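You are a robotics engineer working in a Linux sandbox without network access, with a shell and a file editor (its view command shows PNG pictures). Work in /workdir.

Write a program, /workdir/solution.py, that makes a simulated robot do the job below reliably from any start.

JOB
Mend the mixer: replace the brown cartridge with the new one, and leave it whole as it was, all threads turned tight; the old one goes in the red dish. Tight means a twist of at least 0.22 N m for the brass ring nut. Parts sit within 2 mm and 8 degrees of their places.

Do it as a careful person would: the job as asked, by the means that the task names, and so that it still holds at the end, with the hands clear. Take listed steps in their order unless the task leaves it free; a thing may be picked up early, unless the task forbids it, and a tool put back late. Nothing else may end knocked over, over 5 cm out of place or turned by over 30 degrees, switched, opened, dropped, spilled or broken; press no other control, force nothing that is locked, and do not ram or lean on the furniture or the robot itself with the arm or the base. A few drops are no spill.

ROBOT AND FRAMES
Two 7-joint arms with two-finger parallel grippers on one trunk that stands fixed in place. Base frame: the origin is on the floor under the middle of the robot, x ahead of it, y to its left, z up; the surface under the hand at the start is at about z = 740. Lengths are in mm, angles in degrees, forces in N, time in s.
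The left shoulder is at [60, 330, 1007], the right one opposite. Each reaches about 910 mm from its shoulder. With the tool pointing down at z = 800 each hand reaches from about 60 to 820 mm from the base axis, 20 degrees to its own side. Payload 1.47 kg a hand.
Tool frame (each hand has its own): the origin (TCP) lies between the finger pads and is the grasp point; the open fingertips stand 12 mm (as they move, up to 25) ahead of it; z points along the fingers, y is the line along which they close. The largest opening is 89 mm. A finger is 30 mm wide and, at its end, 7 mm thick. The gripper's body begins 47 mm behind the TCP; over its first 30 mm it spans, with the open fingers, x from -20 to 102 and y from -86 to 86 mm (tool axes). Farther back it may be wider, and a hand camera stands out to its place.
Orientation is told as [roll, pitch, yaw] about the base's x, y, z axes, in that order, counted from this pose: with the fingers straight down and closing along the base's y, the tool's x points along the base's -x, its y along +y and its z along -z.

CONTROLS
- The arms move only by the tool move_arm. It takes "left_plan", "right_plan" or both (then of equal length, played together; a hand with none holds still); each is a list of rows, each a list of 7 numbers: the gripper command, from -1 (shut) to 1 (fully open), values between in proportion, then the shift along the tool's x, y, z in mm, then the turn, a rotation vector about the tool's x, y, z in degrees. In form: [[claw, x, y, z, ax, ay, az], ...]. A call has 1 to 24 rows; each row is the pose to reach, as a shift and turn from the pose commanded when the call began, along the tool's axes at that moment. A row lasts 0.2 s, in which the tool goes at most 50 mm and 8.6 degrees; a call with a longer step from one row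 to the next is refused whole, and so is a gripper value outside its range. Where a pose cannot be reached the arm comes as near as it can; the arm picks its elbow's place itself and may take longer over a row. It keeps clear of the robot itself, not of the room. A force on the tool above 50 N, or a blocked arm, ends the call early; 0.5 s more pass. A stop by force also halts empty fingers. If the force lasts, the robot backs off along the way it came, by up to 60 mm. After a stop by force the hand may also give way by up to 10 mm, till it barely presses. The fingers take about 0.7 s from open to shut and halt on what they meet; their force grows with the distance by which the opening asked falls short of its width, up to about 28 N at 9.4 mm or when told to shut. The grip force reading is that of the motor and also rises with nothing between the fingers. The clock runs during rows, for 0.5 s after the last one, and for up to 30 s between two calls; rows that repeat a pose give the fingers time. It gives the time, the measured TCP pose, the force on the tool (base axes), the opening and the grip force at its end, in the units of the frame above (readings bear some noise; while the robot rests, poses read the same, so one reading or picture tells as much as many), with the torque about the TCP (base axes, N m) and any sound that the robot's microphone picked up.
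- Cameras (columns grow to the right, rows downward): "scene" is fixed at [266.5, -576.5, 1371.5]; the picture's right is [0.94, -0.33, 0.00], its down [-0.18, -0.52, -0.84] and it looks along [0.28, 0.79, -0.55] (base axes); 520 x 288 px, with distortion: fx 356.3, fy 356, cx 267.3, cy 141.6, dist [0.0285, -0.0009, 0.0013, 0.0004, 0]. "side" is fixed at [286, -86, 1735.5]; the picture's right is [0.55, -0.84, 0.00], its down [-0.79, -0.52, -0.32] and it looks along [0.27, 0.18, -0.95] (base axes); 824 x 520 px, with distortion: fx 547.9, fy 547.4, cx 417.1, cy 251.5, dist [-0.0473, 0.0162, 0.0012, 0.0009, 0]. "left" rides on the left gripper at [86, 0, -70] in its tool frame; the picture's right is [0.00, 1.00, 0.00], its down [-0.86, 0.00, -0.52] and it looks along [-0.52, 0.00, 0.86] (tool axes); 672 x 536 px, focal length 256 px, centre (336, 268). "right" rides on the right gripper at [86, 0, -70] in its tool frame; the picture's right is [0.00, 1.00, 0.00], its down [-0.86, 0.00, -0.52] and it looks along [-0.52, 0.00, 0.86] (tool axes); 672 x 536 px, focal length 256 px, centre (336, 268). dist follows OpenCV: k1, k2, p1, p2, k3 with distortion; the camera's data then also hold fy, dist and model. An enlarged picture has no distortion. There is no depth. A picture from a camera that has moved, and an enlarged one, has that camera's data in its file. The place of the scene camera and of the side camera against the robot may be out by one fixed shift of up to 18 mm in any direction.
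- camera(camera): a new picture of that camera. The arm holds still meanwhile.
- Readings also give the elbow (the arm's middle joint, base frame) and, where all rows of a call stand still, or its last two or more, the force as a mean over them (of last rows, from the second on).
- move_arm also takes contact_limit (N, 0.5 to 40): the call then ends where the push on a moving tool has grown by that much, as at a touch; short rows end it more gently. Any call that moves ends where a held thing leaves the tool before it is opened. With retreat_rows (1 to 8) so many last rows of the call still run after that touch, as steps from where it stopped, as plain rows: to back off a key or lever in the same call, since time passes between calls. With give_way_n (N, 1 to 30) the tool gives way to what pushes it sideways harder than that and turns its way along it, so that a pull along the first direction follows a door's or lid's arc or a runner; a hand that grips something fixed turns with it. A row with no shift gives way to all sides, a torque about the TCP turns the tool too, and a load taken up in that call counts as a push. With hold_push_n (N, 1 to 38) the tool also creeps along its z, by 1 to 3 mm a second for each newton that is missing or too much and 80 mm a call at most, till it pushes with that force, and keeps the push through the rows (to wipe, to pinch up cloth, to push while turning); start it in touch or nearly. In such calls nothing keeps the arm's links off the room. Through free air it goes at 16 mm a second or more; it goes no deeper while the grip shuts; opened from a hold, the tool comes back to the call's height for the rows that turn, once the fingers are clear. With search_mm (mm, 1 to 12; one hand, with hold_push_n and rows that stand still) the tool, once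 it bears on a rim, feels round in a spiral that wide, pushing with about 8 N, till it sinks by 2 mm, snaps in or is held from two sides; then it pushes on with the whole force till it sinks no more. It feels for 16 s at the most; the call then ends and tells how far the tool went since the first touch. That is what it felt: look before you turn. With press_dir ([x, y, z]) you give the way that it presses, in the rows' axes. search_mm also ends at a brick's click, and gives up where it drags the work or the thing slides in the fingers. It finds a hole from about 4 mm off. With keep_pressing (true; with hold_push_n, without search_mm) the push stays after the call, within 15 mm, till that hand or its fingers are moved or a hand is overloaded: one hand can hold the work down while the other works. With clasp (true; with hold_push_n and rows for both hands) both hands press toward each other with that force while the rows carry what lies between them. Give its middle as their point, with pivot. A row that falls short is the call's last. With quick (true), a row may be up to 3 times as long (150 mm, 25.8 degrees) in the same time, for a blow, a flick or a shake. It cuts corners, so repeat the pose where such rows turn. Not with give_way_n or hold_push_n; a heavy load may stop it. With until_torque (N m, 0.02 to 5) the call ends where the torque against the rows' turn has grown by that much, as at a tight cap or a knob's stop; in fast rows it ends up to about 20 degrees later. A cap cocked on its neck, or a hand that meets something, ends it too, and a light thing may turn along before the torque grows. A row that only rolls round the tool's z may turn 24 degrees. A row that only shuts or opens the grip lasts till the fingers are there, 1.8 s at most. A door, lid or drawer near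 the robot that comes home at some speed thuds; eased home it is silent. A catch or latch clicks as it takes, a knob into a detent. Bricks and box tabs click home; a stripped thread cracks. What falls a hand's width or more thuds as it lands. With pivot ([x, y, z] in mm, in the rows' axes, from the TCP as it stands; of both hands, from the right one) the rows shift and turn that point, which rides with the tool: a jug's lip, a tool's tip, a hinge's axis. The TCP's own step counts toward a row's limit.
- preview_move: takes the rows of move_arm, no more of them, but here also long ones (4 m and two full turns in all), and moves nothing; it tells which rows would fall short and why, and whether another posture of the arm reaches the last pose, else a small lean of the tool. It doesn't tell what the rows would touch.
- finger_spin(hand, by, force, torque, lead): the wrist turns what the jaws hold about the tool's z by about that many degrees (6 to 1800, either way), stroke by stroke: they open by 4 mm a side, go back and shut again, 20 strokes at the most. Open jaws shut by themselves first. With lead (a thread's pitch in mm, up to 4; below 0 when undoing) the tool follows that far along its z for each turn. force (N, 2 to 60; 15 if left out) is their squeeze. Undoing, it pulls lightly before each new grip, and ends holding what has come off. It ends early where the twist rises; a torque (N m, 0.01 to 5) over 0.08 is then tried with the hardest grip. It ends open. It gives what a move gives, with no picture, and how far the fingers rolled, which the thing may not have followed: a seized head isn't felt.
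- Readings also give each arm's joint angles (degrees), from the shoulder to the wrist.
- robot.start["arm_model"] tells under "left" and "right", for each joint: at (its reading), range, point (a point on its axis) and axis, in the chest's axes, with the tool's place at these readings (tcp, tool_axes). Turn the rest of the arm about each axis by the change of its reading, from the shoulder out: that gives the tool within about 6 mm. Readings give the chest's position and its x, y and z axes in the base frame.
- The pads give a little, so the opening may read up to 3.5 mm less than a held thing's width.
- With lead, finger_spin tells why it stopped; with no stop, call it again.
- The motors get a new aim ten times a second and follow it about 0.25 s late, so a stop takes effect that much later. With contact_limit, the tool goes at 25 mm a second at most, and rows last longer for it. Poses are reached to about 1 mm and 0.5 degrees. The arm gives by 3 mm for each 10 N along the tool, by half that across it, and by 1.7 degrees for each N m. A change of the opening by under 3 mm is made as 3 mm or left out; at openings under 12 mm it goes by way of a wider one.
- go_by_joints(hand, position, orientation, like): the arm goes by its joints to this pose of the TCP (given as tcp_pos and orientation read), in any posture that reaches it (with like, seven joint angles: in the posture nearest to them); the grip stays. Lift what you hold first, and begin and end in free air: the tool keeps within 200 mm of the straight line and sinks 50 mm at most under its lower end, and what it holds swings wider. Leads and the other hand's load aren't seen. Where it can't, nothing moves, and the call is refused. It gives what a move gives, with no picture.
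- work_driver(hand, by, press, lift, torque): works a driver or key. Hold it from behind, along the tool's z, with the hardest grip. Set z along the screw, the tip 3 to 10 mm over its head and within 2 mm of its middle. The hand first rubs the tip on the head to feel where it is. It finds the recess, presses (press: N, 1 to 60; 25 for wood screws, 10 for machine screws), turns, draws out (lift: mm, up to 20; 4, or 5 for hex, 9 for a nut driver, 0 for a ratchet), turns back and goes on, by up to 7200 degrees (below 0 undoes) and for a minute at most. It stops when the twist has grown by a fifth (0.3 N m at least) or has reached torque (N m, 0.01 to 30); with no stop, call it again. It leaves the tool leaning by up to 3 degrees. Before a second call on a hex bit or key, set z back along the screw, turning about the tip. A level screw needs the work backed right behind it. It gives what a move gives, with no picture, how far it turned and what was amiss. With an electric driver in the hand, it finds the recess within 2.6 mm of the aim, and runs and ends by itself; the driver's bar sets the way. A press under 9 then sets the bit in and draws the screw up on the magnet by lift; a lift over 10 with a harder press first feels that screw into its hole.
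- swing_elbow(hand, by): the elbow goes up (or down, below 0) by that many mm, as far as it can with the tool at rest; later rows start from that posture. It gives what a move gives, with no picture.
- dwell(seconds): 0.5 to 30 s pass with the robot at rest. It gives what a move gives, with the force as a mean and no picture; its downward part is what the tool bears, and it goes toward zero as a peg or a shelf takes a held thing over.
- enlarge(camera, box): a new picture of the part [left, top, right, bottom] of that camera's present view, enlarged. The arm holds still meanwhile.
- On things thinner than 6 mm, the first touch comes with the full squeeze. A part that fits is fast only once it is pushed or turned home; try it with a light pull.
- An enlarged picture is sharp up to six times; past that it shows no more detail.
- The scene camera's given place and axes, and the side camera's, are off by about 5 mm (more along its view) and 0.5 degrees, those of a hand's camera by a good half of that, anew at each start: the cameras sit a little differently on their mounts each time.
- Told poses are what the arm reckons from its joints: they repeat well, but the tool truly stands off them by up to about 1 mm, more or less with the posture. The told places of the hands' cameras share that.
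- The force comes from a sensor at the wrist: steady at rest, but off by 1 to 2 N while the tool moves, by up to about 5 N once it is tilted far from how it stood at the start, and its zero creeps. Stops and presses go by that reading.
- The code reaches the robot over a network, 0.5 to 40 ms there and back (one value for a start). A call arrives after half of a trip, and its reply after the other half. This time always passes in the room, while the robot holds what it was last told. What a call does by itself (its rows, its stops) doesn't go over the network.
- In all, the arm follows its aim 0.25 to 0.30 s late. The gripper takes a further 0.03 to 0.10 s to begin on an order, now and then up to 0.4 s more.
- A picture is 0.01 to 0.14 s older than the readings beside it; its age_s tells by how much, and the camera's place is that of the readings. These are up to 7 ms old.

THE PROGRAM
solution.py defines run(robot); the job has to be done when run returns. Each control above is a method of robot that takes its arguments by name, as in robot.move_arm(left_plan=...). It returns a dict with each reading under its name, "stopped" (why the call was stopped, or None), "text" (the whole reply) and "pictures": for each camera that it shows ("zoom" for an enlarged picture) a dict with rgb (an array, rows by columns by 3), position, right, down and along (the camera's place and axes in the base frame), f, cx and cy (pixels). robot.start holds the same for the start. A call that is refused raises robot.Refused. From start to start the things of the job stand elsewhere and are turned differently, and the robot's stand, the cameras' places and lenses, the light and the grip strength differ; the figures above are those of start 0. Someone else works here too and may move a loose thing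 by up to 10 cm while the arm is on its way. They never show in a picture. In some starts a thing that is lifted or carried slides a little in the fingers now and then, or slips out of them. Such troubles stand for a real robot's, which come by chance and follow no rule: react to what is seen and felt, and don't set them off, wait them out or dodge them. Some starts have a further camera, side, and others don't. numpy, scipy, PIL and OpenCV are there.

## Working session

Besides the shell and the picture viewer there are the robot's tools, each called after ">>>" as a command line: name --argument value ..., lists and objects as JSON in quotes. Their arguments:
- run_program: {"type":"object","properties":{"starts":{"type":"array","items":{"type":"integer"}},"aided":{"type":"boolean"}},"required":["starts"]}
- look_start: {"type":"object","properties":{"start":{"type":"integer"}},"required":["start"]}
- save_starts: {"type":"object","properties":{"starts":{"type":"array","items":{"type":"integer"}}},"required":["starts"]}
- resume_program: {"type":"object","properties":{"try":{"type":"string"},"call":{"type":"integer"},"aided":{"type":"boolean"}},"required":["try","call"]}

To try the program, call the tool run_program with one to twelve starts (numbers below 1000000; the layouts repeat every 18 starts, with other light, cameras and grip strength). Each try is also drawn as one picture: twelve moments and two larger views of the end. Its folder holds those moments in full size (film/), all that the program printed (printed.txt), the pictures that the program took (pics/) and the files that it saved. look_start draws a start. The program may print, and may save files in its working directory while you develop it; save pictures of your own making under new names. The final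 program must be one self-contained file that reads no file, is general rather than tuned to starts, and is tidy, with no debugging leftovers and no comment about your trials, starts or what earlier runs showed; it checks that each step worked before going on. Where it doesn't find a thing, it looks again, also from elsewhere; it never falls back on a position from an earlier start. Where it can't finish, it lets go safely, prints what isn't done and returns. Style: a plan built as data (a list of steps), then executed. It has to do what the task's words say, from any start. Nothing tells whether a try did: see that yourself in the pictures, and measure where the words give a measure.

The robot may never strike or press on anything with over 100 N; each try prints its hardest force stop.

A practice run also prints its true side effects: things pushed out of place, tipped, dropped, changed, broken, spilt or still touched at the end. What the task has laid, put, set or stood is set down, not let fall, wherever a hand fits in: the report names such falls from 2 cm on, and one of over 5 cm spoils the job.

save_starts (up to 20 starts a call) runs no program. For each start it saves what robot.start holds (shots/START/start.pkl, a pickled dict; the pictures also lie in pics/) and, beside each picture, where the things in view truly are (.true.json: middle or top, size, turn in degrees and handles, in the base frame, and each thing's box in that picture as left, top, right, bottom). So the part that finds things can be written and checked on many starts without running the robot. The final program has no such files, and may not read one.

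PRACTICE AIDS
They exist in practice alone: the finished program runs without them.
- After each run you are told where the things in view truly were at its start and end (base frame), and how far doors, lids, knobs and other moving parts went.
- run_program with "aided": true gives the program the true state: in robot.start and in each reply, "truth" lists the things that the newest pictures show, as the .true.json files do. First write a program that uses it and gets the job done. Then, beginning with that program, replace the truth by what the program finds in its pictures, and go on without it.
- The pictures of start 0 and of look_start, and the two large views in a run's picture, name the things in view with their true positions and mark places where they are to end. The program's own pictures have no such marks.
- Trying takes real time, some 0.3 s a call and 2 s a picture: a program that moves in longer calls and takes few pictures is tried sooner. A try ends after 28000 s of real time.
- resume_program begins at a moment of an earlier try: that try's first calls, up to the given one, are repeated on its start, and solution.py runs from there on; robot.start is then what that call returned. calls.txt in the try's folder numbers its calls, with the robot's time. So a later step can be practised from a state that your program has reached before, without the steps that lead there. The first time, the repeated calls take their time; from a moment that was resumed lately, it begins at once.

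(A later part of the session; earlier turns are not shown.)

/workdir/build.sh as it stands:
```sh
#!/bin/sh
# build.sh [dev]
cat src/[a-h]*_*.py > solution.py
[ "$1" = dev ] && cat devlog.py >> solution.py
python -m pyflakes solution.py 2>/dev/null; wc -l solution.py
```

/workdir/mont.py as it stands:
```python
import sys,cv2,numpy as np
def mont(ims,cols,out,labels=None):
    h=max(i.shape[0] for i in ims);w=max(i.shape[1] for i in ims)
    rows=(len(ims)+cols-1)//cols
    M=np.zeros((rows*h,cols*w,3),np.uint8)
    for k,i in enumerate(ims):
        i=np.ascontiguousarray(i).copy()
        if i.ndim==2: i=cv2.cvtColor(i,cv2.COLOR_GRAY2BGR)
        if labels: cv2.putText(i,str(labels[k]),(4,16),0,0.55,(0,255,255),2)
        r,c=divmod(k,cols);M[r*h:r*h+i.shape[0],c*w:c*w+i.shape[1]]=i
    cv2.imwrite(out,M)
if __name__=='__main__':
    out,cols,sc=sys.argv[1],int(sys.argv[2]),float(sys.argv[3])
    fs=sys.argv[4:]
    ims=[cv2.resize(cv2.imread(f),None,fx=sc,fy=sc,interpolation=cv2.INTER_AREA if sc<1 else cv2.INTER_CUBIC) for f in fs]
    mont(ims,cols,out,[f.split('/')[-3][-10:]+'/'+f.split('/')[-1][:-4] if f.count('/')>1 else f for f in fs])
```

```bash
cd /workdir && cat src/g2_hand.py; cat devlog.py; cat mock.py; cat t18.py; cat lib.py
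```

```text
# ---------------------------------------------------------------- taking and setting down

def grasps(part):
    """The ways to take a part: for each width between the jaws, the hand's poses over the part's footing."""
    kind, found = part.kind, {}

    def add(width, tips, spin):
        found.setdefault(width, []).append(tips @ tool_pose((0, 0, fingertip(width)), spin))

    if lies(part.pose):
        for lean, spin in itertools.product(range(-40, 56, 5), (0, 180)):
            sin, cos = math.sin(math.radians(lean)), math.cos(math.radians(lean))
            height = 3.5 + 15 * abs(sin)
            if lean >= 0:
                add(kind.width, pose((33 + 15 * cos, 0, height), pitch=lean), spin)
            if lean <= 30:
                add(2 * LYING_AXIS, pose((16 - (LYING_AXIS - height) * sin / cos, 0, height), pitch=lean), spin)
    else:
        least = RIM + 2.5 - part.pose[2, 3] if kind is NUT_KIND and part.pose[2, 3] > RIM - 20 else 0
        for lean, spin in itertools.product(span(32 if kind is CARTRIDGE_KIND else 24, 8), kind.spins):
            height = max(kind.tips, kind.lowest + 15 * abs(math.sin(math.radians(lean))), least)
            add(kind.width, pose((0, 0, height), spin, lean), 180)
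    return {width: np.array(ways) for width, ways in found.items()}


@dataclass
class Move:
    cost: float
    arm: Arm
    width: float
    hold: np.ndarray
    target: np.ndarray


class Handler(Scout):
    """Takes parts and sets them down.  Targets are lists of (cost, pose of the part)."""

    def strain(self, arm, tools):
        """The arm's strain in these poses and a little above them."""
        return np.maximum(arm.strain(tools), arm.strain(raised(tools, 50))) + 0.02 * arm.posture(tools)[1]

    def crowding(self, tools, part, width, at):
        """How tight it is for the hand to take or leave the part; infinite where it does not fit."""
        points = carried(tools, hand_points(width, width + SPREAD))
        gap = self.room.thing_gap(points, part, self.room.over_tap(at)).min(-1)
        return np.where(np.minimum(gap, self.room.floor_gap(points).min(-1)) >= 0, np.maximum(15 - gap, 0), np.inf)

    def easiest(self, arm, part, width, holds, costs, targets, leeway=0.0):
        """The move that brings one of the holds to one of the targets with the least effort."""
        if not len(holds) or not targets:
            return None
        frames = np.array([frame for _, frame in targets])
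        tools = (frames[None] @ inverse(holds)[:, None]).reshape(-1, 4, 4)
        costs = np.add.outer(costs, [cost for cost, _ in targets]).ravel() + self.strain(arm, tools)
        order, move = np.argsort(costs), None
        for batch in np.array_split(order[:2400], 60):
            if not len(batch) or costs[batch[0]] >= (move.cost if move else np.inf):
                break
            total = costs[batch] + self.crowding(raised(tools[batch], leeway), part, width, frames[0])
            if total.min() < (move.cost if move else np.inf):
                hold, target = divmod(batch[total.argmin()], len(frames))
                move = Move(total.min(), arm, width, holds[hold], frames[target])
        return move

    def choose(self, part, targets):
        """The easiest way to bring the part to a target in one go; only the left hand works on the tap."""
        room, moves = self.room, []
        on_tap = room.over_tap(part.pose) or any(room.over_tap(frame) for _, frame in targets)
        for arm, (width, ways) in itertools.product(self.arms[:1 if on_tap else 2], grasps(part).items()):
            tools = footing(part.pose) @ ways
            costs = self.strain(arm, tools) + self.crowding(tools, part, width, part.pose) + 10 * (arm is self.right)
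            free = np.isfinite(costs)
            moves.append(self.easiest(arm, part, width, inverse(tools[free]) @ part.pose, costs[free], targets))
        return min(filter(None, moves), key=lambda move: move.cost, default=None)

    def best_target(self, arm, targets):
        """The easiest move to a target for the part as it is held now."""
        return self.easiest(arm, arm.held, arm.width, arm.hold[None], [0], targets, 2.5)

    def board_places(self):
        return apply(self.room.board, grid(span(75, 25), span(237.5, 25), [0]))

    def parking(self, part):
        """Targets on the board where the left hand can take the part again from straight above."""
        places = [place for place in self.board_places()
                  if np.isfinite(self.strain(self.left, self.left.upright(place + (0, 0, 65), 180)))]
        if part.kind is LEVER_KIND:
            frames = [pose(place, yaw) for place in places for yaw in range(0, 360, 15)]
            return self.room.free_spots(part, frames)[:300]
        spots = self.room.free_spots(part, [pose(place) for place in places])[:16]
        return [(cost, frame @ pose(yaw=yaw)) for cost, frame in spots for yaw in range(0, 360, 20)]

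    def turning_places(self, part):
        """Targets on the board where a lying part could be taken so as to stand it up."""
        middle = moved(part.pose, -apply(footing(part.pose), (35, 0, 0)))
        frames = [pose(place, yaw) @ middle for place in self.board_places()[::3] for yaw in range(0, 360, 20)]
        frames = [frame for frame in frames if (self.room.floor(apply(frame, [(0, 0, -8), (0, 0, 38)])) == BOARD).all()]
        ways = grasps(part)[part.kind.width]
        ways = ways[lean_of(ways) > 42]
        targets = []
        for cost, frame in self.room.free_spots(part, frames)[:150]:
            tools = footing(frame) @ ways
            effort = (self.strain(self.left, tools) + self.crowding(tools, part, part.kind.width, frame)).min()
            if np.isfinite(effort):
                targets.append((cost + effort, frame))
        return targets

    def make_ready(self, part, targets):
        """Regrip the part until one move can bring it to a target; gives that move."""
        for _ in range(6):
            self.locate(part)
            move = self.choose(part, targets(part))
            if move:
                return move
            for stopover in (self.parking, self.turning_places)[:1 + lies(part.pose)]:
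                places = stopover(part)
                move = self.choose(part, places)
                if move:
                    break
            if not move:
                raise Trouble(f'no hand can get at the {part.name}')
            if self.pick(part, move):
                self.put(move.arm, lambda _: places)
        raise Trouble(f'the {part.name} cannot be brought into a good position')

    def fetch(self, part, targets):
        """Take the part so that it can go to one of its targets; gives the arm that holds it."""
        for _ in range(5):
            move = self.make_ready(part, targets)
            if self.pick(part, move):
                return move.arm
        raise Trouble(f'the {part.name} does not keep its place')

    def pick(self, part, move):
        """Take and lift the part; False if it turns out not to be where it was thought to be."""
        arm, kind, room = move.arm, part.kind, self.room
        on_tap, thought = room.over_tap(part.pose), part.pose
        way = inverse(footing(thought)) @ thought @ inverse(move.hold)
        rise = self.rise(part)

        def grasp():
            return footing(part.pose) @ way

        def as_thought():
            return self.confirm(arm, part) and not differ(footing(thought), footing(part.pose), 8, 9)

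        if on_tap:
            self.inspect_tap()
        self.travel(arm, raised(grasp(), rise), move.width + SPREAD)
        if not on_tap and not as_thought():
            return False
        arm.settle(raised(grasp(), rise), 0.8)
        if arm.touch(grasp(), 5, 5) or not on_tap and not as_thought():
            arm.line(raised(arm.aim, rise))
            return False
        arm.settle(grasp())
        self.take_hold(arm, part, move.width)
        if on_tap and kind is NUT_KIND:
            self.unscrew(part)
        self.lift(arm, part, RIM + kind.clear + 8 - part.pose[2, 3] if on_tap else LIFT)
        return True

    def take_hold(self, arm, part, width):
        arm.width = width
        arm.grip(0)
        if not arm.holds():
            self.let_go(arm, part)
            raise Trouble(f'the jaws missed the {part.name}')

    def rise(self, part):
        """How far over its grasp the hand is clear of the part."""
        if self.room.over_tap(part.pose):
            return RIM + 58 - max(part.pose[2, 3] + part.kind.tips, RIM + 2.5)
        return 48 if lies(part.pose) else part.kind.height - part.kind.tips + 14

    def lift(self, arm, part, height):
        arm.held, arm.hold, part.pose = part, inverse(arm.tool) @ part.pose, None
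        top = raised(arm.aim, height)
        for _ in range(4):
            stopped = arm.touch(top, part.kind.pull, 4)
            self.check_hold(arm)
            if not stopped:
                return self.look_in_hand(arm)
        self.release(arm)
        raise Trouble(f'the {part.name} does not come free')

    def look_in_hand(self, arm):
        """See how the part sits in the fingers; tells whether it was seen."""
        kind, expected = arm.held.kind, arm.tool @ arm.hold
        view = arm.look_closely(apply(expected, (0, 0, kind.height * 0.6)), 45)
        score, frame = find_in_hand(view, kind, expected)
        if score > 0.48:
            arm.hold = inverse(arm.tool) @ frame
        return score > 0.48

    def lower(self, arm, tool, enough):
        """Lower the held part until it bears; gives the height by which it stays over the tool pose."""
        for _ in range(6):
            before = arm.tool[2, 3]
            arm.touch(raised(arm.aim, tool[2, 3] - 11 - arm.aim[2, 3]), 3, 2.5)
            self.check_hold(arm)
            short = arm.tool[2, 3] - tool[2, 3]
            if short < enough or before - arm.tool[2, 3] < 0.7:
                break
        return short

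    def let_go(self, arm, part):
        arm.grip(arm.width + SPREAD)
        arm.aim = arm.tool
        arm.line(raised(arm.aim, self.rise(part)), 20)

    def release(self, arm, frame=None):
        part, arm.held = arm.held, None
        part.pose = arm.tool @ arm.hold if frame is None else frame
        self.let_go(arm, part)

    def put(self, arm, targets, watch=lambda arm: None):
        """Set the held part down at the easiest of its targets; watch looks at the place on arrival."""
        part, refused, target = arm.held, [], None
        for _ in range(6):
            places = [place for place in targets(part) if all(apart(place[1], other) > 30 for other in refused)]
            near = [place for place in places if target is not None and not differ(place[1], target, 6, 10)]
            move = self.best_target(arm, near)
            if move:
                tool = move.target @ inverse(arm.hold)
                arm.line(raised(tool, LIFT))
                if -10.5 < self.lower(arm, tool, 4) < 4:
                    self.release(arm, move.target)
                    return self.confirm(arm, part)
                arm.line(raised(tool, LIFT), 10)
                refused.append(target)
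                continue
            move = self.best_target(arm, places)
            if not move:
                break
            target = move.target
            self.travel(arm, raised(target @ inverse(arm.hold), LIFT))
            self.look_in_hand(arm)
            watch(arm)
        raise Trouble(f'the {part.name} cannot be set down where it should go')

    def nut_grasp(self, nut, wrist):
        """The left hand on two opposite corners of the nut, with the wrist turned about that far."""
        tips = max(nut.pose[2, 3] + nut.kind.tips, RIM + 2.5)
        tool = self.left.upright((*nut.pose[:2, 3], tips + fingertip(nut.kind.width)), wrist)
        return moved(tool, turn=(0, 0, wrap(heading(nut.pose) - heading(tool), nut.kind.period)))

    def regrip_nut(self, nut, wrist):
        """Open, turn the wrist back and shut again; gives the twist that is read with open jaws."""
        arm, goal = self.left, self.nut_grasp(nut, wrist)
        start, end = arm.stance(arm.aim, arm.wrist), arm.stance(goal)
        arm.grip(nut.kind.width + 14)
        arm.roll(end[5] - start[5], goal[2, 3] - arm.aim[2, 3], 20)
        arm.line(goal)
        arm.settle(goal)
        idle = arm.twist
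        self.take_hold(arm, nut, nut.kind.width)
        return idle

    def turn_nut(self, nut, angle, step, **limits):
        """Turn the nut counter-clockwise, following its thread; tells why the turn stopped early, if it did."""
        arm, before = self.left, heading(self.left.tool)
        stopped = arm.roll(angle, THREAD_PITCH * angle / 360, step, **limits)
        turned = angle / 2 + wrap(heading(arm.tool) - before - angle / 2)
        height = np.clip(nut.pose[2, 3] + THREAD_PITCH * turned / 360, RIM + nut.kind.seat, RIM + nut.kind.rest)
        nut.pose = pose((*nut.pose[:2, 3], height), heading(nut.pose) + turned)
        return stopped

    def unscrew(self, nut):
        """Turn the nut, stroke by stroke, until it follows a light pull."""
        arm = self.left
        for _ in range(8):
            if nut.pose[2, 3] > RIM + nut.kind.rest - 1.5:
                low, before = arm.aim, arm.tool[2, 3]
                arm.line(raised(low, 3.5))
                if arm.tool[2, 3] - before > 2.1:
                    nut.pose = raised(nut.pose, arm.tool[2, 3] - before)
                    return
                arm.line(low)
            self.regrip_nut(nut, 30)
            self.turn_nut(nut, 20, 5)
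            self.turn_nut(nut, 280, 14)
        self.let_go(arm, nut)
        raise Trouble(f'the {nut.name} does not come off its thread')



import pickle as _pickle, time as _time
_T = []
_S = {'depth': 0, 'spy': None}
def _note(text):
    spy = _S['spy']
    _T.append('%4d %6.1f %s%s' % (len(spy.log) - 1, spy.t, '  ' * _S['depth'], text))
def _fmt(x):
    if isinstance(x, np.ndarray) and x.shape == (4, 4):
        if x[2, 2] < -0.3: return 'T' + str(np.round(x[:3, 3], 1).tolist() + np.round(tool_angles(x), 1).tolist())
        return 'P' + str(np.round(x[:3, 3], 1).tolist() + [round(axis_heading(x) if lies(x) else heading(x), 1), round(tilt(x), 1)])
    if isinstance(x, np.ndarray): return str(np.round(x, 1).tolist()) if x.size < 7 else 'arr'
    if isinstance(x, (float, np.floating)): return '%.2f' % x
    if isinstance(x, Part): return x.name
    if isinstance(x, Arm): return x.side
    if isinstance(x, Step): return x.words
    if isinstance(x, Move): return 'Move(%.0f %s hold %s -> %s)' % (x.cost, x.arm.side, _fmt(inverse(x.hold)), _fmt(x.target))
    if isinstance(x, tuple): return '(' + ', '.join(map(_fmt, x)) + ')'
    if isinstance(x, list): return 'list%d' % len(x)
    if isinstance(x, Shape): return next((k for k, v in globals().items() if v is x), 'shape')
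    if isinstance(x, (int, str, bool, np.bool_)) or x is None: return str(x)[:60]
    return ''
def _wrap(fn, name, enter):
    def call(*a, **k):
        head = name + '(' + ', '.join(filter(None, map(_fmt, a))) + ')'
        t0 = _time.process_time()
        if enter: _note(head); _S['depth'] += 1
        try: out = fn(*a, **k)
        except Exception as e:
            _S['depth'] -= enter; _note('!! %s: %r' % (name, e)); raise
        _S['depth'] -= enter
        dt = _time.process_time() - t0
        extra = ''
        if name == 'look_in_hand': extra = ' hold ' + _fmt(inverse(a[1].hold))
        if name in ('settle', 'touch', 'grip', 'lower', 'turn_nut', 'travel', 'regrip_nut'):
            arm = a[0] if isinstance(a[0], Arm) else a[1] if isinstance(a[1], Arm) else a[0].left
            extra = ' at %s w %.1f F %s tw %.2f %s' % (_fmt(arm.tool), arm.opening, arm.reading[arm.side + '_ft_force'], arm.twist, arm.heard)
        if not enter or out is not None or extra: _note((head if not enter else '= ' + name) + ' -> ' + _fmt(out) + extra + (' cpu %.1f' % dt if dt > 2 and not enter else ''))
        return out
    return call
for _n in 'find_board find_dish find_flat find_part find_on_tap find_in_hand candidates fit_mount'.split():
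    globals()[_n] = _wrap(globals()[_n], _n, 0)
for _c, _enter, _names in ((Job, 1, 'carry_out pick put insert unscrew locate inspect_tap lift release'),
                           (Job, 0, 'choose travel look_in_hand lower turn_nut regrip_nut parking turning_places'), (Arm, 0, 'settle touch grip')):
    for _n in _names.split(): setattr(_c, _n, _wrap(getattr(_c, _n), _n, _enter))
class _Spy:
    def __init__(s, robot):
        s._r = robot; s.start = robot.start; s.Refused = robot.Refused; s.log = [('start', {}, s._strip(robot.start))]; s.t = 0
    def _strip(s, rep):
        o = dict(rep)
        o['pictures'] = {c: {k: v for k, v in p.items() if k != 'rgb'} for c, p in rep.get('pictures', {}).items()}
        return o
    def __getattr__(s, name):
        fn = getattr(s._r, name)
        def call(**kw):
            rep = fn(**kw)
            s.log.append((name, kw, s._strip(rep))); s.t = rep.get('t', s.t)
            if rep.get('heard'): _note('HEARD ' + str(rep['heard']))
            if rep.get('stopped') and 'as much as was asked' not in rep['stopped']: _note('STOP ' + rep['stopped'][:110])
            return rep
        return call
_run = run
def run(robot):
    spy = _S['spy'] = _Spy(robot); _T.clear()
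    try:
        _run(spy)
    finally:
        _pickle.dump(spy.log, open('log.pkl', 'wb'))
        open('trace.txt', 'w').write('\n'.join(_T) + '\n')
import os,sys,time
exec(open("lib.py").read())
G=globals()
class Refused(Exception): pass
class Mock:
    Refused=Refused
    def __init__(s,st,new=None,dish=None):
        s.start=dict(common.start(st));T=common.truth(st);ax=T['chrome dome cover']['centre']
        s.tap=pose((ax[0],ax[1],RIM),180);s.board=s.tap@pose((22,0,BOARD-RIM))
        s.dish=pose((ax[0]-52,ax[1]-212,BOARD),0) if dish is None else dish
        R=Room();s.P={p.name:raised(s.tap,p.kind.seat) for p in R.parts.values()};s.K={p.name:p.kind for p in R.parts.values()}
        t=T['new cartridge'];c=np.array(t['centre'],float)
        if t['tilt']>45:
            a={4:0,8:5,17:-19}[st];s.P['new cartridge']=pose(c-level(a,38),a,90)@pose(yaw=100);s.P['new cartridge'][2,3]=TABLE+17.5
        else: s.P['new cartridge']=truth_frame(t)
        if new is not None: s.P['new cartridge']=new
        s.room=R;R.tap,R.board,R.dish=s.tap,s.board,s.dish
        s.arm={k:Arm(s,k) for k in('left','right')};s.cmd={k:a.tool for k,a in s.arm.items()};s.w={k:89. for k in s.arm};s.held={k:None for k in s.arm}
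        s.wr={k:a.wrist for k,a in s.arm.items()};s.t=0;s.turned=0;s.notes=[];s.picks=0;s.push=0
    def rep(s,stopped=None,heard=None):
        r={'stopped':stopped,'t':s.t}
        if heard: r['heard']=heard
        for k in s.arm:
            r[k+'_tcp_pos']=place_of(s.cmd[k]).tolist();r[k+'_orientation']=tool_angles(s.cmd[k])[::-1].tolist();r[k+'_width']=s.w[k]
            r[k+'_ft_force']=[0,0,0];r[k+'_ft_torque']=[0,0,max(0,-s.turned)*.03*(s.held[k] is not None and 'nut' in s.held[k][0])];r[k+'_joint angles']=[0]*6+[s.wr[k]-176]
        return r
    def move_arm(s,left_plan=None,right_plan=None,contact_limit=None,until_torque=None):
        k='left' if left_plan else 'right';rows=left_plan or right_plan;assert len(rows)<=24
        base=prev=s.cmd[k];s.t+=.5
        for r in rows:
            ch=moved(np.eye(4),r[1:4],r[4:]);g=base@ch;tb=turn_between(prev,g);a=np.linalg.norm(tb)
            if np.linalg.norm(place_of(g)-place_of(prev))>50 or a>(24 if abs(tb@g[:3,2])>a*.999 else 8.6): raise Refused(f'step {place_of(g)-place_of(prev)} {a}')
            s.t+=.2;st,w,b=s.arm[k].posture(g)
            if st>648 or b<30: s.notes.append(f'reach {k} {place_of(g)} {st:.0f} {b:.0f}')
            s.wr[k]+=wrap(w-s.wr[k])
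            if not -2<s.wr[k]<358: s.notes.append(f'wrist {k} {s.wr[k]:.0f}')
            want=(r[0]+1)/2*89
            if s.held[k] and want>s.w[k]: s.held[k]=None
            if not s.held[k]:
                s.w[k]=want
                for n,F in s.P.items():
                    K=s.K[n]
                    if want<1 and np.linalg.norm(apply(F,(0,0,32 if lies(F) else K.tips))-apply(g,(0,0,24.5)))<(30 if lies(F) else 9): s.held[k]=(n,inverse(g)@F);s.w[k]=35 if lies(F) and apply(inverse(F)@g,(0,0,24.5))[2]<30 else K.width;s.picks+='nut' not in n;break
            if s.held[k]:
                n,h=s.held[k];F=g@h;K=s.K[n];on=apart(F,s.tap)<4
                if 'nut' in n and on and F[2,3]<RIM+1.5:
                    s.turned=min(1080,s.turned+wrap(heading(g)-heading(prev)))
                    if s.turned<1080 and g[2,3]>prev[2,3]+2: return s.rep()
                    if until_torque and s.turned<-4: s.cmd[k]=g;s.P[n]=F;return s.rep('torque as much as was asked')
                fl=RIM+K.rest if on else s.room.floor(place_of(F))+17.5*lies(F)
                if contact_limit and F[2,3]<fl and g[2,3]<prev[2,3]:
                    s.cmd[k]=raised(g,fl-F[2,3]);s.P[n]=s.cmd[k]@h;return s.rep('as much as was asked')
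                s.P[n]=F
            elif 27<want<29 and g[2,3]<prev[2,3] and not contact_limit: return s.rep(heard='snap')
            s.cmd[k]=prev=g
        return s.rep()
    def camera(s,camera): return {'pictures':{camera:s.start['pictures'][camera]}}
    def enlarge(s,camera,box): return {'pictures':{'zoom':s.start['pictures'][camera]}}
M=None
def near(F,g,d=12,a=20): return np.linalg.norm(place_of(F)-place_of(g))<d
def find_board(v): return .9,M.board
def find_dish(v,b): return .9,M.dish
def find_flat(v,*a): return .9,M.tap
def find_seated(v,sh,g,*a,**k): return .9,g
def find_on_tap(v,p,tap): return (.9,tap) if p is None else (.9*near(M.P[p.name],p.pose),M.P[p.name])
def find_part(v,p,g): return .9*near(M.P[p.name],g),M.P[p.name]
def find_in_hand(v,k,e): return .9,e
def candidates(v,p,around,reach,floor): return [M.P[p.name]] if np.abs(place_of(M.P[p.name])-place_of(around))[:2].max()<150 else []
View.refine=lambda s,sh,f,*a,**k:f
exec(open('devlog.py').read())
def go(st,**k):
    global M
    M=Mock(st,**k);t0=time.time();os.chdir('/tmp')
    try: run(M)
    finally: os.chdir('/workdir')
    print(st,'t %.0f'%M.t,'cpu %.0f'%(time.time()-t0),'picks',M.picks,M.notes[:3],flush=True)
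if __name__=='__main__':
    for st in map(int,sys.argv[1:]): go(st)
exec(open('mock.py').read().split("exec(open('devlog.py')")[0])
for st in (4,17,8):
    M=Mock(st);j=Job(M);R=j.room;R.tap,R.board,R.dish=M.tap,M.board,M.dish
    for p in R.parts.values(): p.pose=M.P[p.name]
    part=R.parts['new'];print(st,place_of(part.pose),len(j.turning_places(part)))
    for arm in j.arms:
        W=grasps(part);tools=footing(part.pose)@W;s,w,b=arm.posture(tools);s2=arm.posture(raised(tools,50))[0]
        pts=carried(tools,hand_points(24,46));tg=R.thing_gap(pts,part).min(-1);fg=R.floor_gap(pts).min(-1);lg=R.leaflet_gap(pts).min(-1)
        for k in range(len(W)):
            if s[k]<650 and st!=8: print('  ',arm.side,-35+5*(k//2),k%2,'s %.0f %.0f w %.0f b %.0f thing %.0f floor %.1f leaf %.0f'%(s[k],s2[k],w[k],b[k],tg[k],fg[k],lg[k]))
import glob as _g
for _f in sorted(_g.glob('/workdir/src/[a-h]*_*.py')): exec(compile(open(_f).read(),_f,'exec'))
import pickle,json,sys
from mont import mont
import common
np.set_printoptions(precision=2,suppress=True,linewidth=200)
CAL=pickle.load(open('/workdir/cal010.pkl','rb'))
def view_of(s,mount,side='left'):
    p=common.load_pic(s['file']);l=s['last'];o=l[side+'_orientation']
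    return View(p,tool_pose(l[side+'_tcp_pos'],o[2],o[1],o[0]),mount,l[side+'_width'])
_M={}
def mount010(st):
    if st not in _M:
        import t_cal
        S=[s for s in common.shots(f'010_start{st}') if s['tag']=='cal']
        c=np.array(common.truth(st)['chrome dome cover']['centre']);D=[t_cal.dots(common.load_pic(s['file']),c)[0] for s in S]
        V=[view_of(s,CAMERA_MOUNT) for s in S]
        def res(x):
            r=[]
            for v,d in zip(V,D):
                v.mount=moved(CAMERA_MOUNT,x[:3],x[3:6]);r+=list((v.project(x[6:].reshape(2,3))-np.array(d)).ravel()/v.focal*130)
            return np.r_[np.array(r)/0.2,x[:3]/2.5,x[3:6]/.3,(x[8]-904.2)/.05,(x[11]-904.2)/.05]
        x=least_squares(res,np.r_[np.zeros(6),c[0]-10,c[1]+6,904,c[0]-10,c[1]-6,904]).x
        _M[st]=moved(CAMERA_MOUNT,x[:3],x[3:6])
    return _M[st]
try: _M.update(pickle.load(open('/workdir/mounts.pkl','rb')))
except Exception: pass
def draw(v,items,scale=1):
    im=np.ascontiguousarray(v.rgb[:,:,::-1].astype(np.uint8))
    if scale!=1: im=cv2.resize(im,None,fx=scale,fy=scale,interpolation=cv2.INTER_CUBIC if scale>1 else cv2.INTER_AREA)
    for shape,frame in items:
        if frame is None: continue
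        P,n=v.edge_points(shape,frame,max(.7,4/scale/v.scale(place_of(frame))));sh=v.shows(P)
        for (x,y),k in zip((v.project(P)+.5)*scale-.5,sh):
            if abs(x)<5000 and abs(y)<5000: cv2.circle(im,(int(x*16),int(y*16)),14,(0,255,0) if k else (255,0,255),-1,cv2.LINE_AA,4)
    return im
NAMES={'chrome mixer lever':('LEVER',13),'chrome dome cover':('DOME',10),'brass ring nut':('NUT',11.5),'brown cartridge':('CARTRIDGE',38),'new cartridge':('CARTRIDGE',38)}
def truth_frame(t):
    n=t['name'];yaw=t['yaw']-90;c=np.array(t['centre'],float)
    if 'lever' in n: c=c-level(yaw,31.2)
    c[2]=t['foot_top_z'][0]
    return pose(c,yaw)
KINDS={'chrome mixer lever':LEVER_KIND,'chrome dome cover':DOME_KIND,'brass ring nut':NUT_KIND,'brown cartridge':CARTRIDGE_KIND,'new cartridge':CARTRIDGE_KIND}
```

```bash
cd /workdir && ./build.sh dev && cat common.py showlog.py mont.py
```

```text
1657 solution.py
import pickle,json,glob,numpy as np,cv2
from base import *
def load_pic(png):
    d=json.load(open(png[:-4]+'.json'))
    d={k:(np.array(v,float) if isinstance(v,list) else v) for k,v in d.items()}
    d['rgb']=cv2.imread(png)[:,:,::-1].copy()
    return d
def start(i): return pickle.load(open(f'shots/{i}/start.pkl','rb'))
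def truth(i):
    T={}
    for f in glob.glob(f'shots/{i}/pics/*.true.json'):
        for t in json.load(open(f))['things']:
            if 'centre' in t or t['name'] not in T: T[t['name']]=t
    return T

def shots(run):
    """yield (tag, picture, reply) for every picture in a run"""
    L=pickle.load(open(f'runs/{run}/log.pkl','rb'))
    files={}
    for f in sorted(glob.glob(f'runs/{run}/pics/*.json')):
        if f.endswith('.true.json'): continue
        d=json.load(open(f)); files.setdefault((f.split('_')[-1][:-5],tuple(d['position']),d['f'],d['cx'],d['cy'],d['age_s']),f[:-5]+'.png')
    out=[];last=None
    for i,(n,kw,r) in enumerate(L):
        if 'left_tcp_pos' in r: last=r
        for c,p in r['pictures'].items():
            k=(c,tuple(np.round(p['position'],4).tolist()),p['f'],p['cx'],p['cy'],p['age_s'])
            if k in files: out.append(dict(i=i,cam=c,tag=kw.get('tag',''),file=files[k],rep=r,last=last))
    return out
def tmap(rep): return {t['name']:t for t in rep.get('truth',[]) if 'centre' in t}
import pickle,sys,numpy as np
def show(run,a=0,b=10**9,things=()):
    L=pickle.load(open(f'runs/{run}/log.pkl','rb'))
    for i,(n,kw,r) in enumerate(L):
        if not a<=i<=b: continue
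        h='right' if 'right_plan' in kw or kw.get('hand')=='right' else 'left'
        if n in('camera','enlarge'):
            print(i,n,kw.get('tag',''),[(t['name'][-9:],t['centre'],t['yaw'],t['tilt']) for t in r.get('truth',[]) if 'centre' in t and any(k in t['name'] for k in things)]);continue
        if h+'_tcp_pos' not in r: print(i,n);continue
        ex={k:v for k,v in kw.items() if 'plan' not in k}
        pl=kw.get(h+'_plan')
        print(i,h[0],r['t'],len(pl) if pl else n,np.round(pl[-1],1).tolist() if pl and '-v' in sys.argv else '',ex or '',r[h+'_tcp_pos'],r[h+'_orientation'],'F',r[h+'_ft_force'],'Tz',r[h+'_ft_torque'][2],'w',r[h+'_width'],(r['stopped'] or '')[-70:-50] and 'STOP '+r['stopped'].split('): ')[-1][:28],r.get('heard',''))
if __name__=='__main__':
    show(sys.argv[1],int(sys.argv[2]),int(sys.argv[3]),[s for s in sys.argv[4:] if s!='-v'])
import sys,cv2,numpy as np
def mont(ims,cols,out,labels=None):
    h=max(i.shape[0] for i in ims);w=max(i.shape[1] for i in ims)
    rows=(len(ims)+cols-1)//cols
    M=np.zeros((rows*h,cols*w,3),np.uint8)
    for k,i in enumerate(ims):
        i=np.ascontiguousarray(i).copy()
        if i.ndim==2: i=cv2.cvtColor(i,cv2.COLOR_GRAY2BGR)
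        if labels: cv2.putText(i,str(labels[k]),(4,16),0,0.55,(0,255,255),2)
        r,c=divmod(k,cols);M[r*h:r*h+i.shape[0],c*w:c*w+i.shape[1]]=i
    cv2.imwrite(out,M)
if __name__=='__main__':
    out,cols,sc=sys.argv[1],int(sys.argv[2]),float(sys.argv[3])
    fs=sys.argv[4:]
    ims=[cv2.resize(cv2.imread(f),None,fx=sc,fy=sc,interpolation=cv2.INTER_AREA if sc<1 else cv2.INTER_CUBIC) for f in fs]
    mont(ims,cols,out,[f.split('/')[-3][-10:]+'/'+f.split('/')[-1][:-4] if f.count('/')>1 else f for f in fs])
```

>>> run_program --starts '[0]'

```text
start 0: the program ran to its end; ended at 353 s after 242 calls; force stops 0; side effects: none; picture: runs/011_start0/film.png
truly, at the start (base frame, mm): new cartridge middle [554.0, -15.0, 787.0], turned -21.0 degrees; chrome dome cover middle [577.0, 90.0, 867.0], turned -90.0 degrees; chrome mixer lever middle [546.0, 90.0, 891.0], turned -90.0 degrees; red dish top [525.0, -122.0, 753.0], turned -90.0 degrees; mixer tap body middle [553.0, 90.0, 803.0], turned -90.0 degrees; blue work board middle [555.0, 90.0, 744.0], turned -90.0 degrees; red dish middle [525.0, -122.0, 760.0], turned -90.0 degrees
truly, at the end (base frame, mm): new cartridge middle [576.0, 90.0, 857.0], turned -88.0 degrees; brass ring nut middle [575.0, 319.0, 760.0], turned 172.0 degrees; chrome dome cover middle [631.0, 339.0, 759.0], turned -70.0 degrees; chrome mixer lever middle [550.0, 254.0, 762.0], turned -74.0 degrees; brown cartridge middle [525.0, -121.0, 791.0], turned -119.0 degrees; red dish top [525.0, -122.0, 753.0], turned -90.0 degrees; yellow duster middle [570.0, -657.0, 979.0], its own corners [[563.0, -557.0, 892.0], [556.0, -751.0, 898.0], [587.0, -746.0, 898.0], [572.0, -557.0, 905.0]], 8% lying open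; red dish middle [525.0, -122.0, 760.0], turned -90.0 degrees
put the old cartridge in the dish: the old cartridge cannot be set down where it should go
screw the ring nut tight: no hand can get at the ring nut
screw the ring nut tight: no hand can get at the ring nut
screw the ring nut tight: no hand can get at the ring nut
screw the ring nut tight: no hand can get at the ring nut
screw the ring nut tight: no hand can get at the ring nut
screw the ring nut tight: no hand can get at the ring nut
Not done: screw the ring nut tight; snap the dome on; snap the lever on; see that the old cartridge is in the dish.
```

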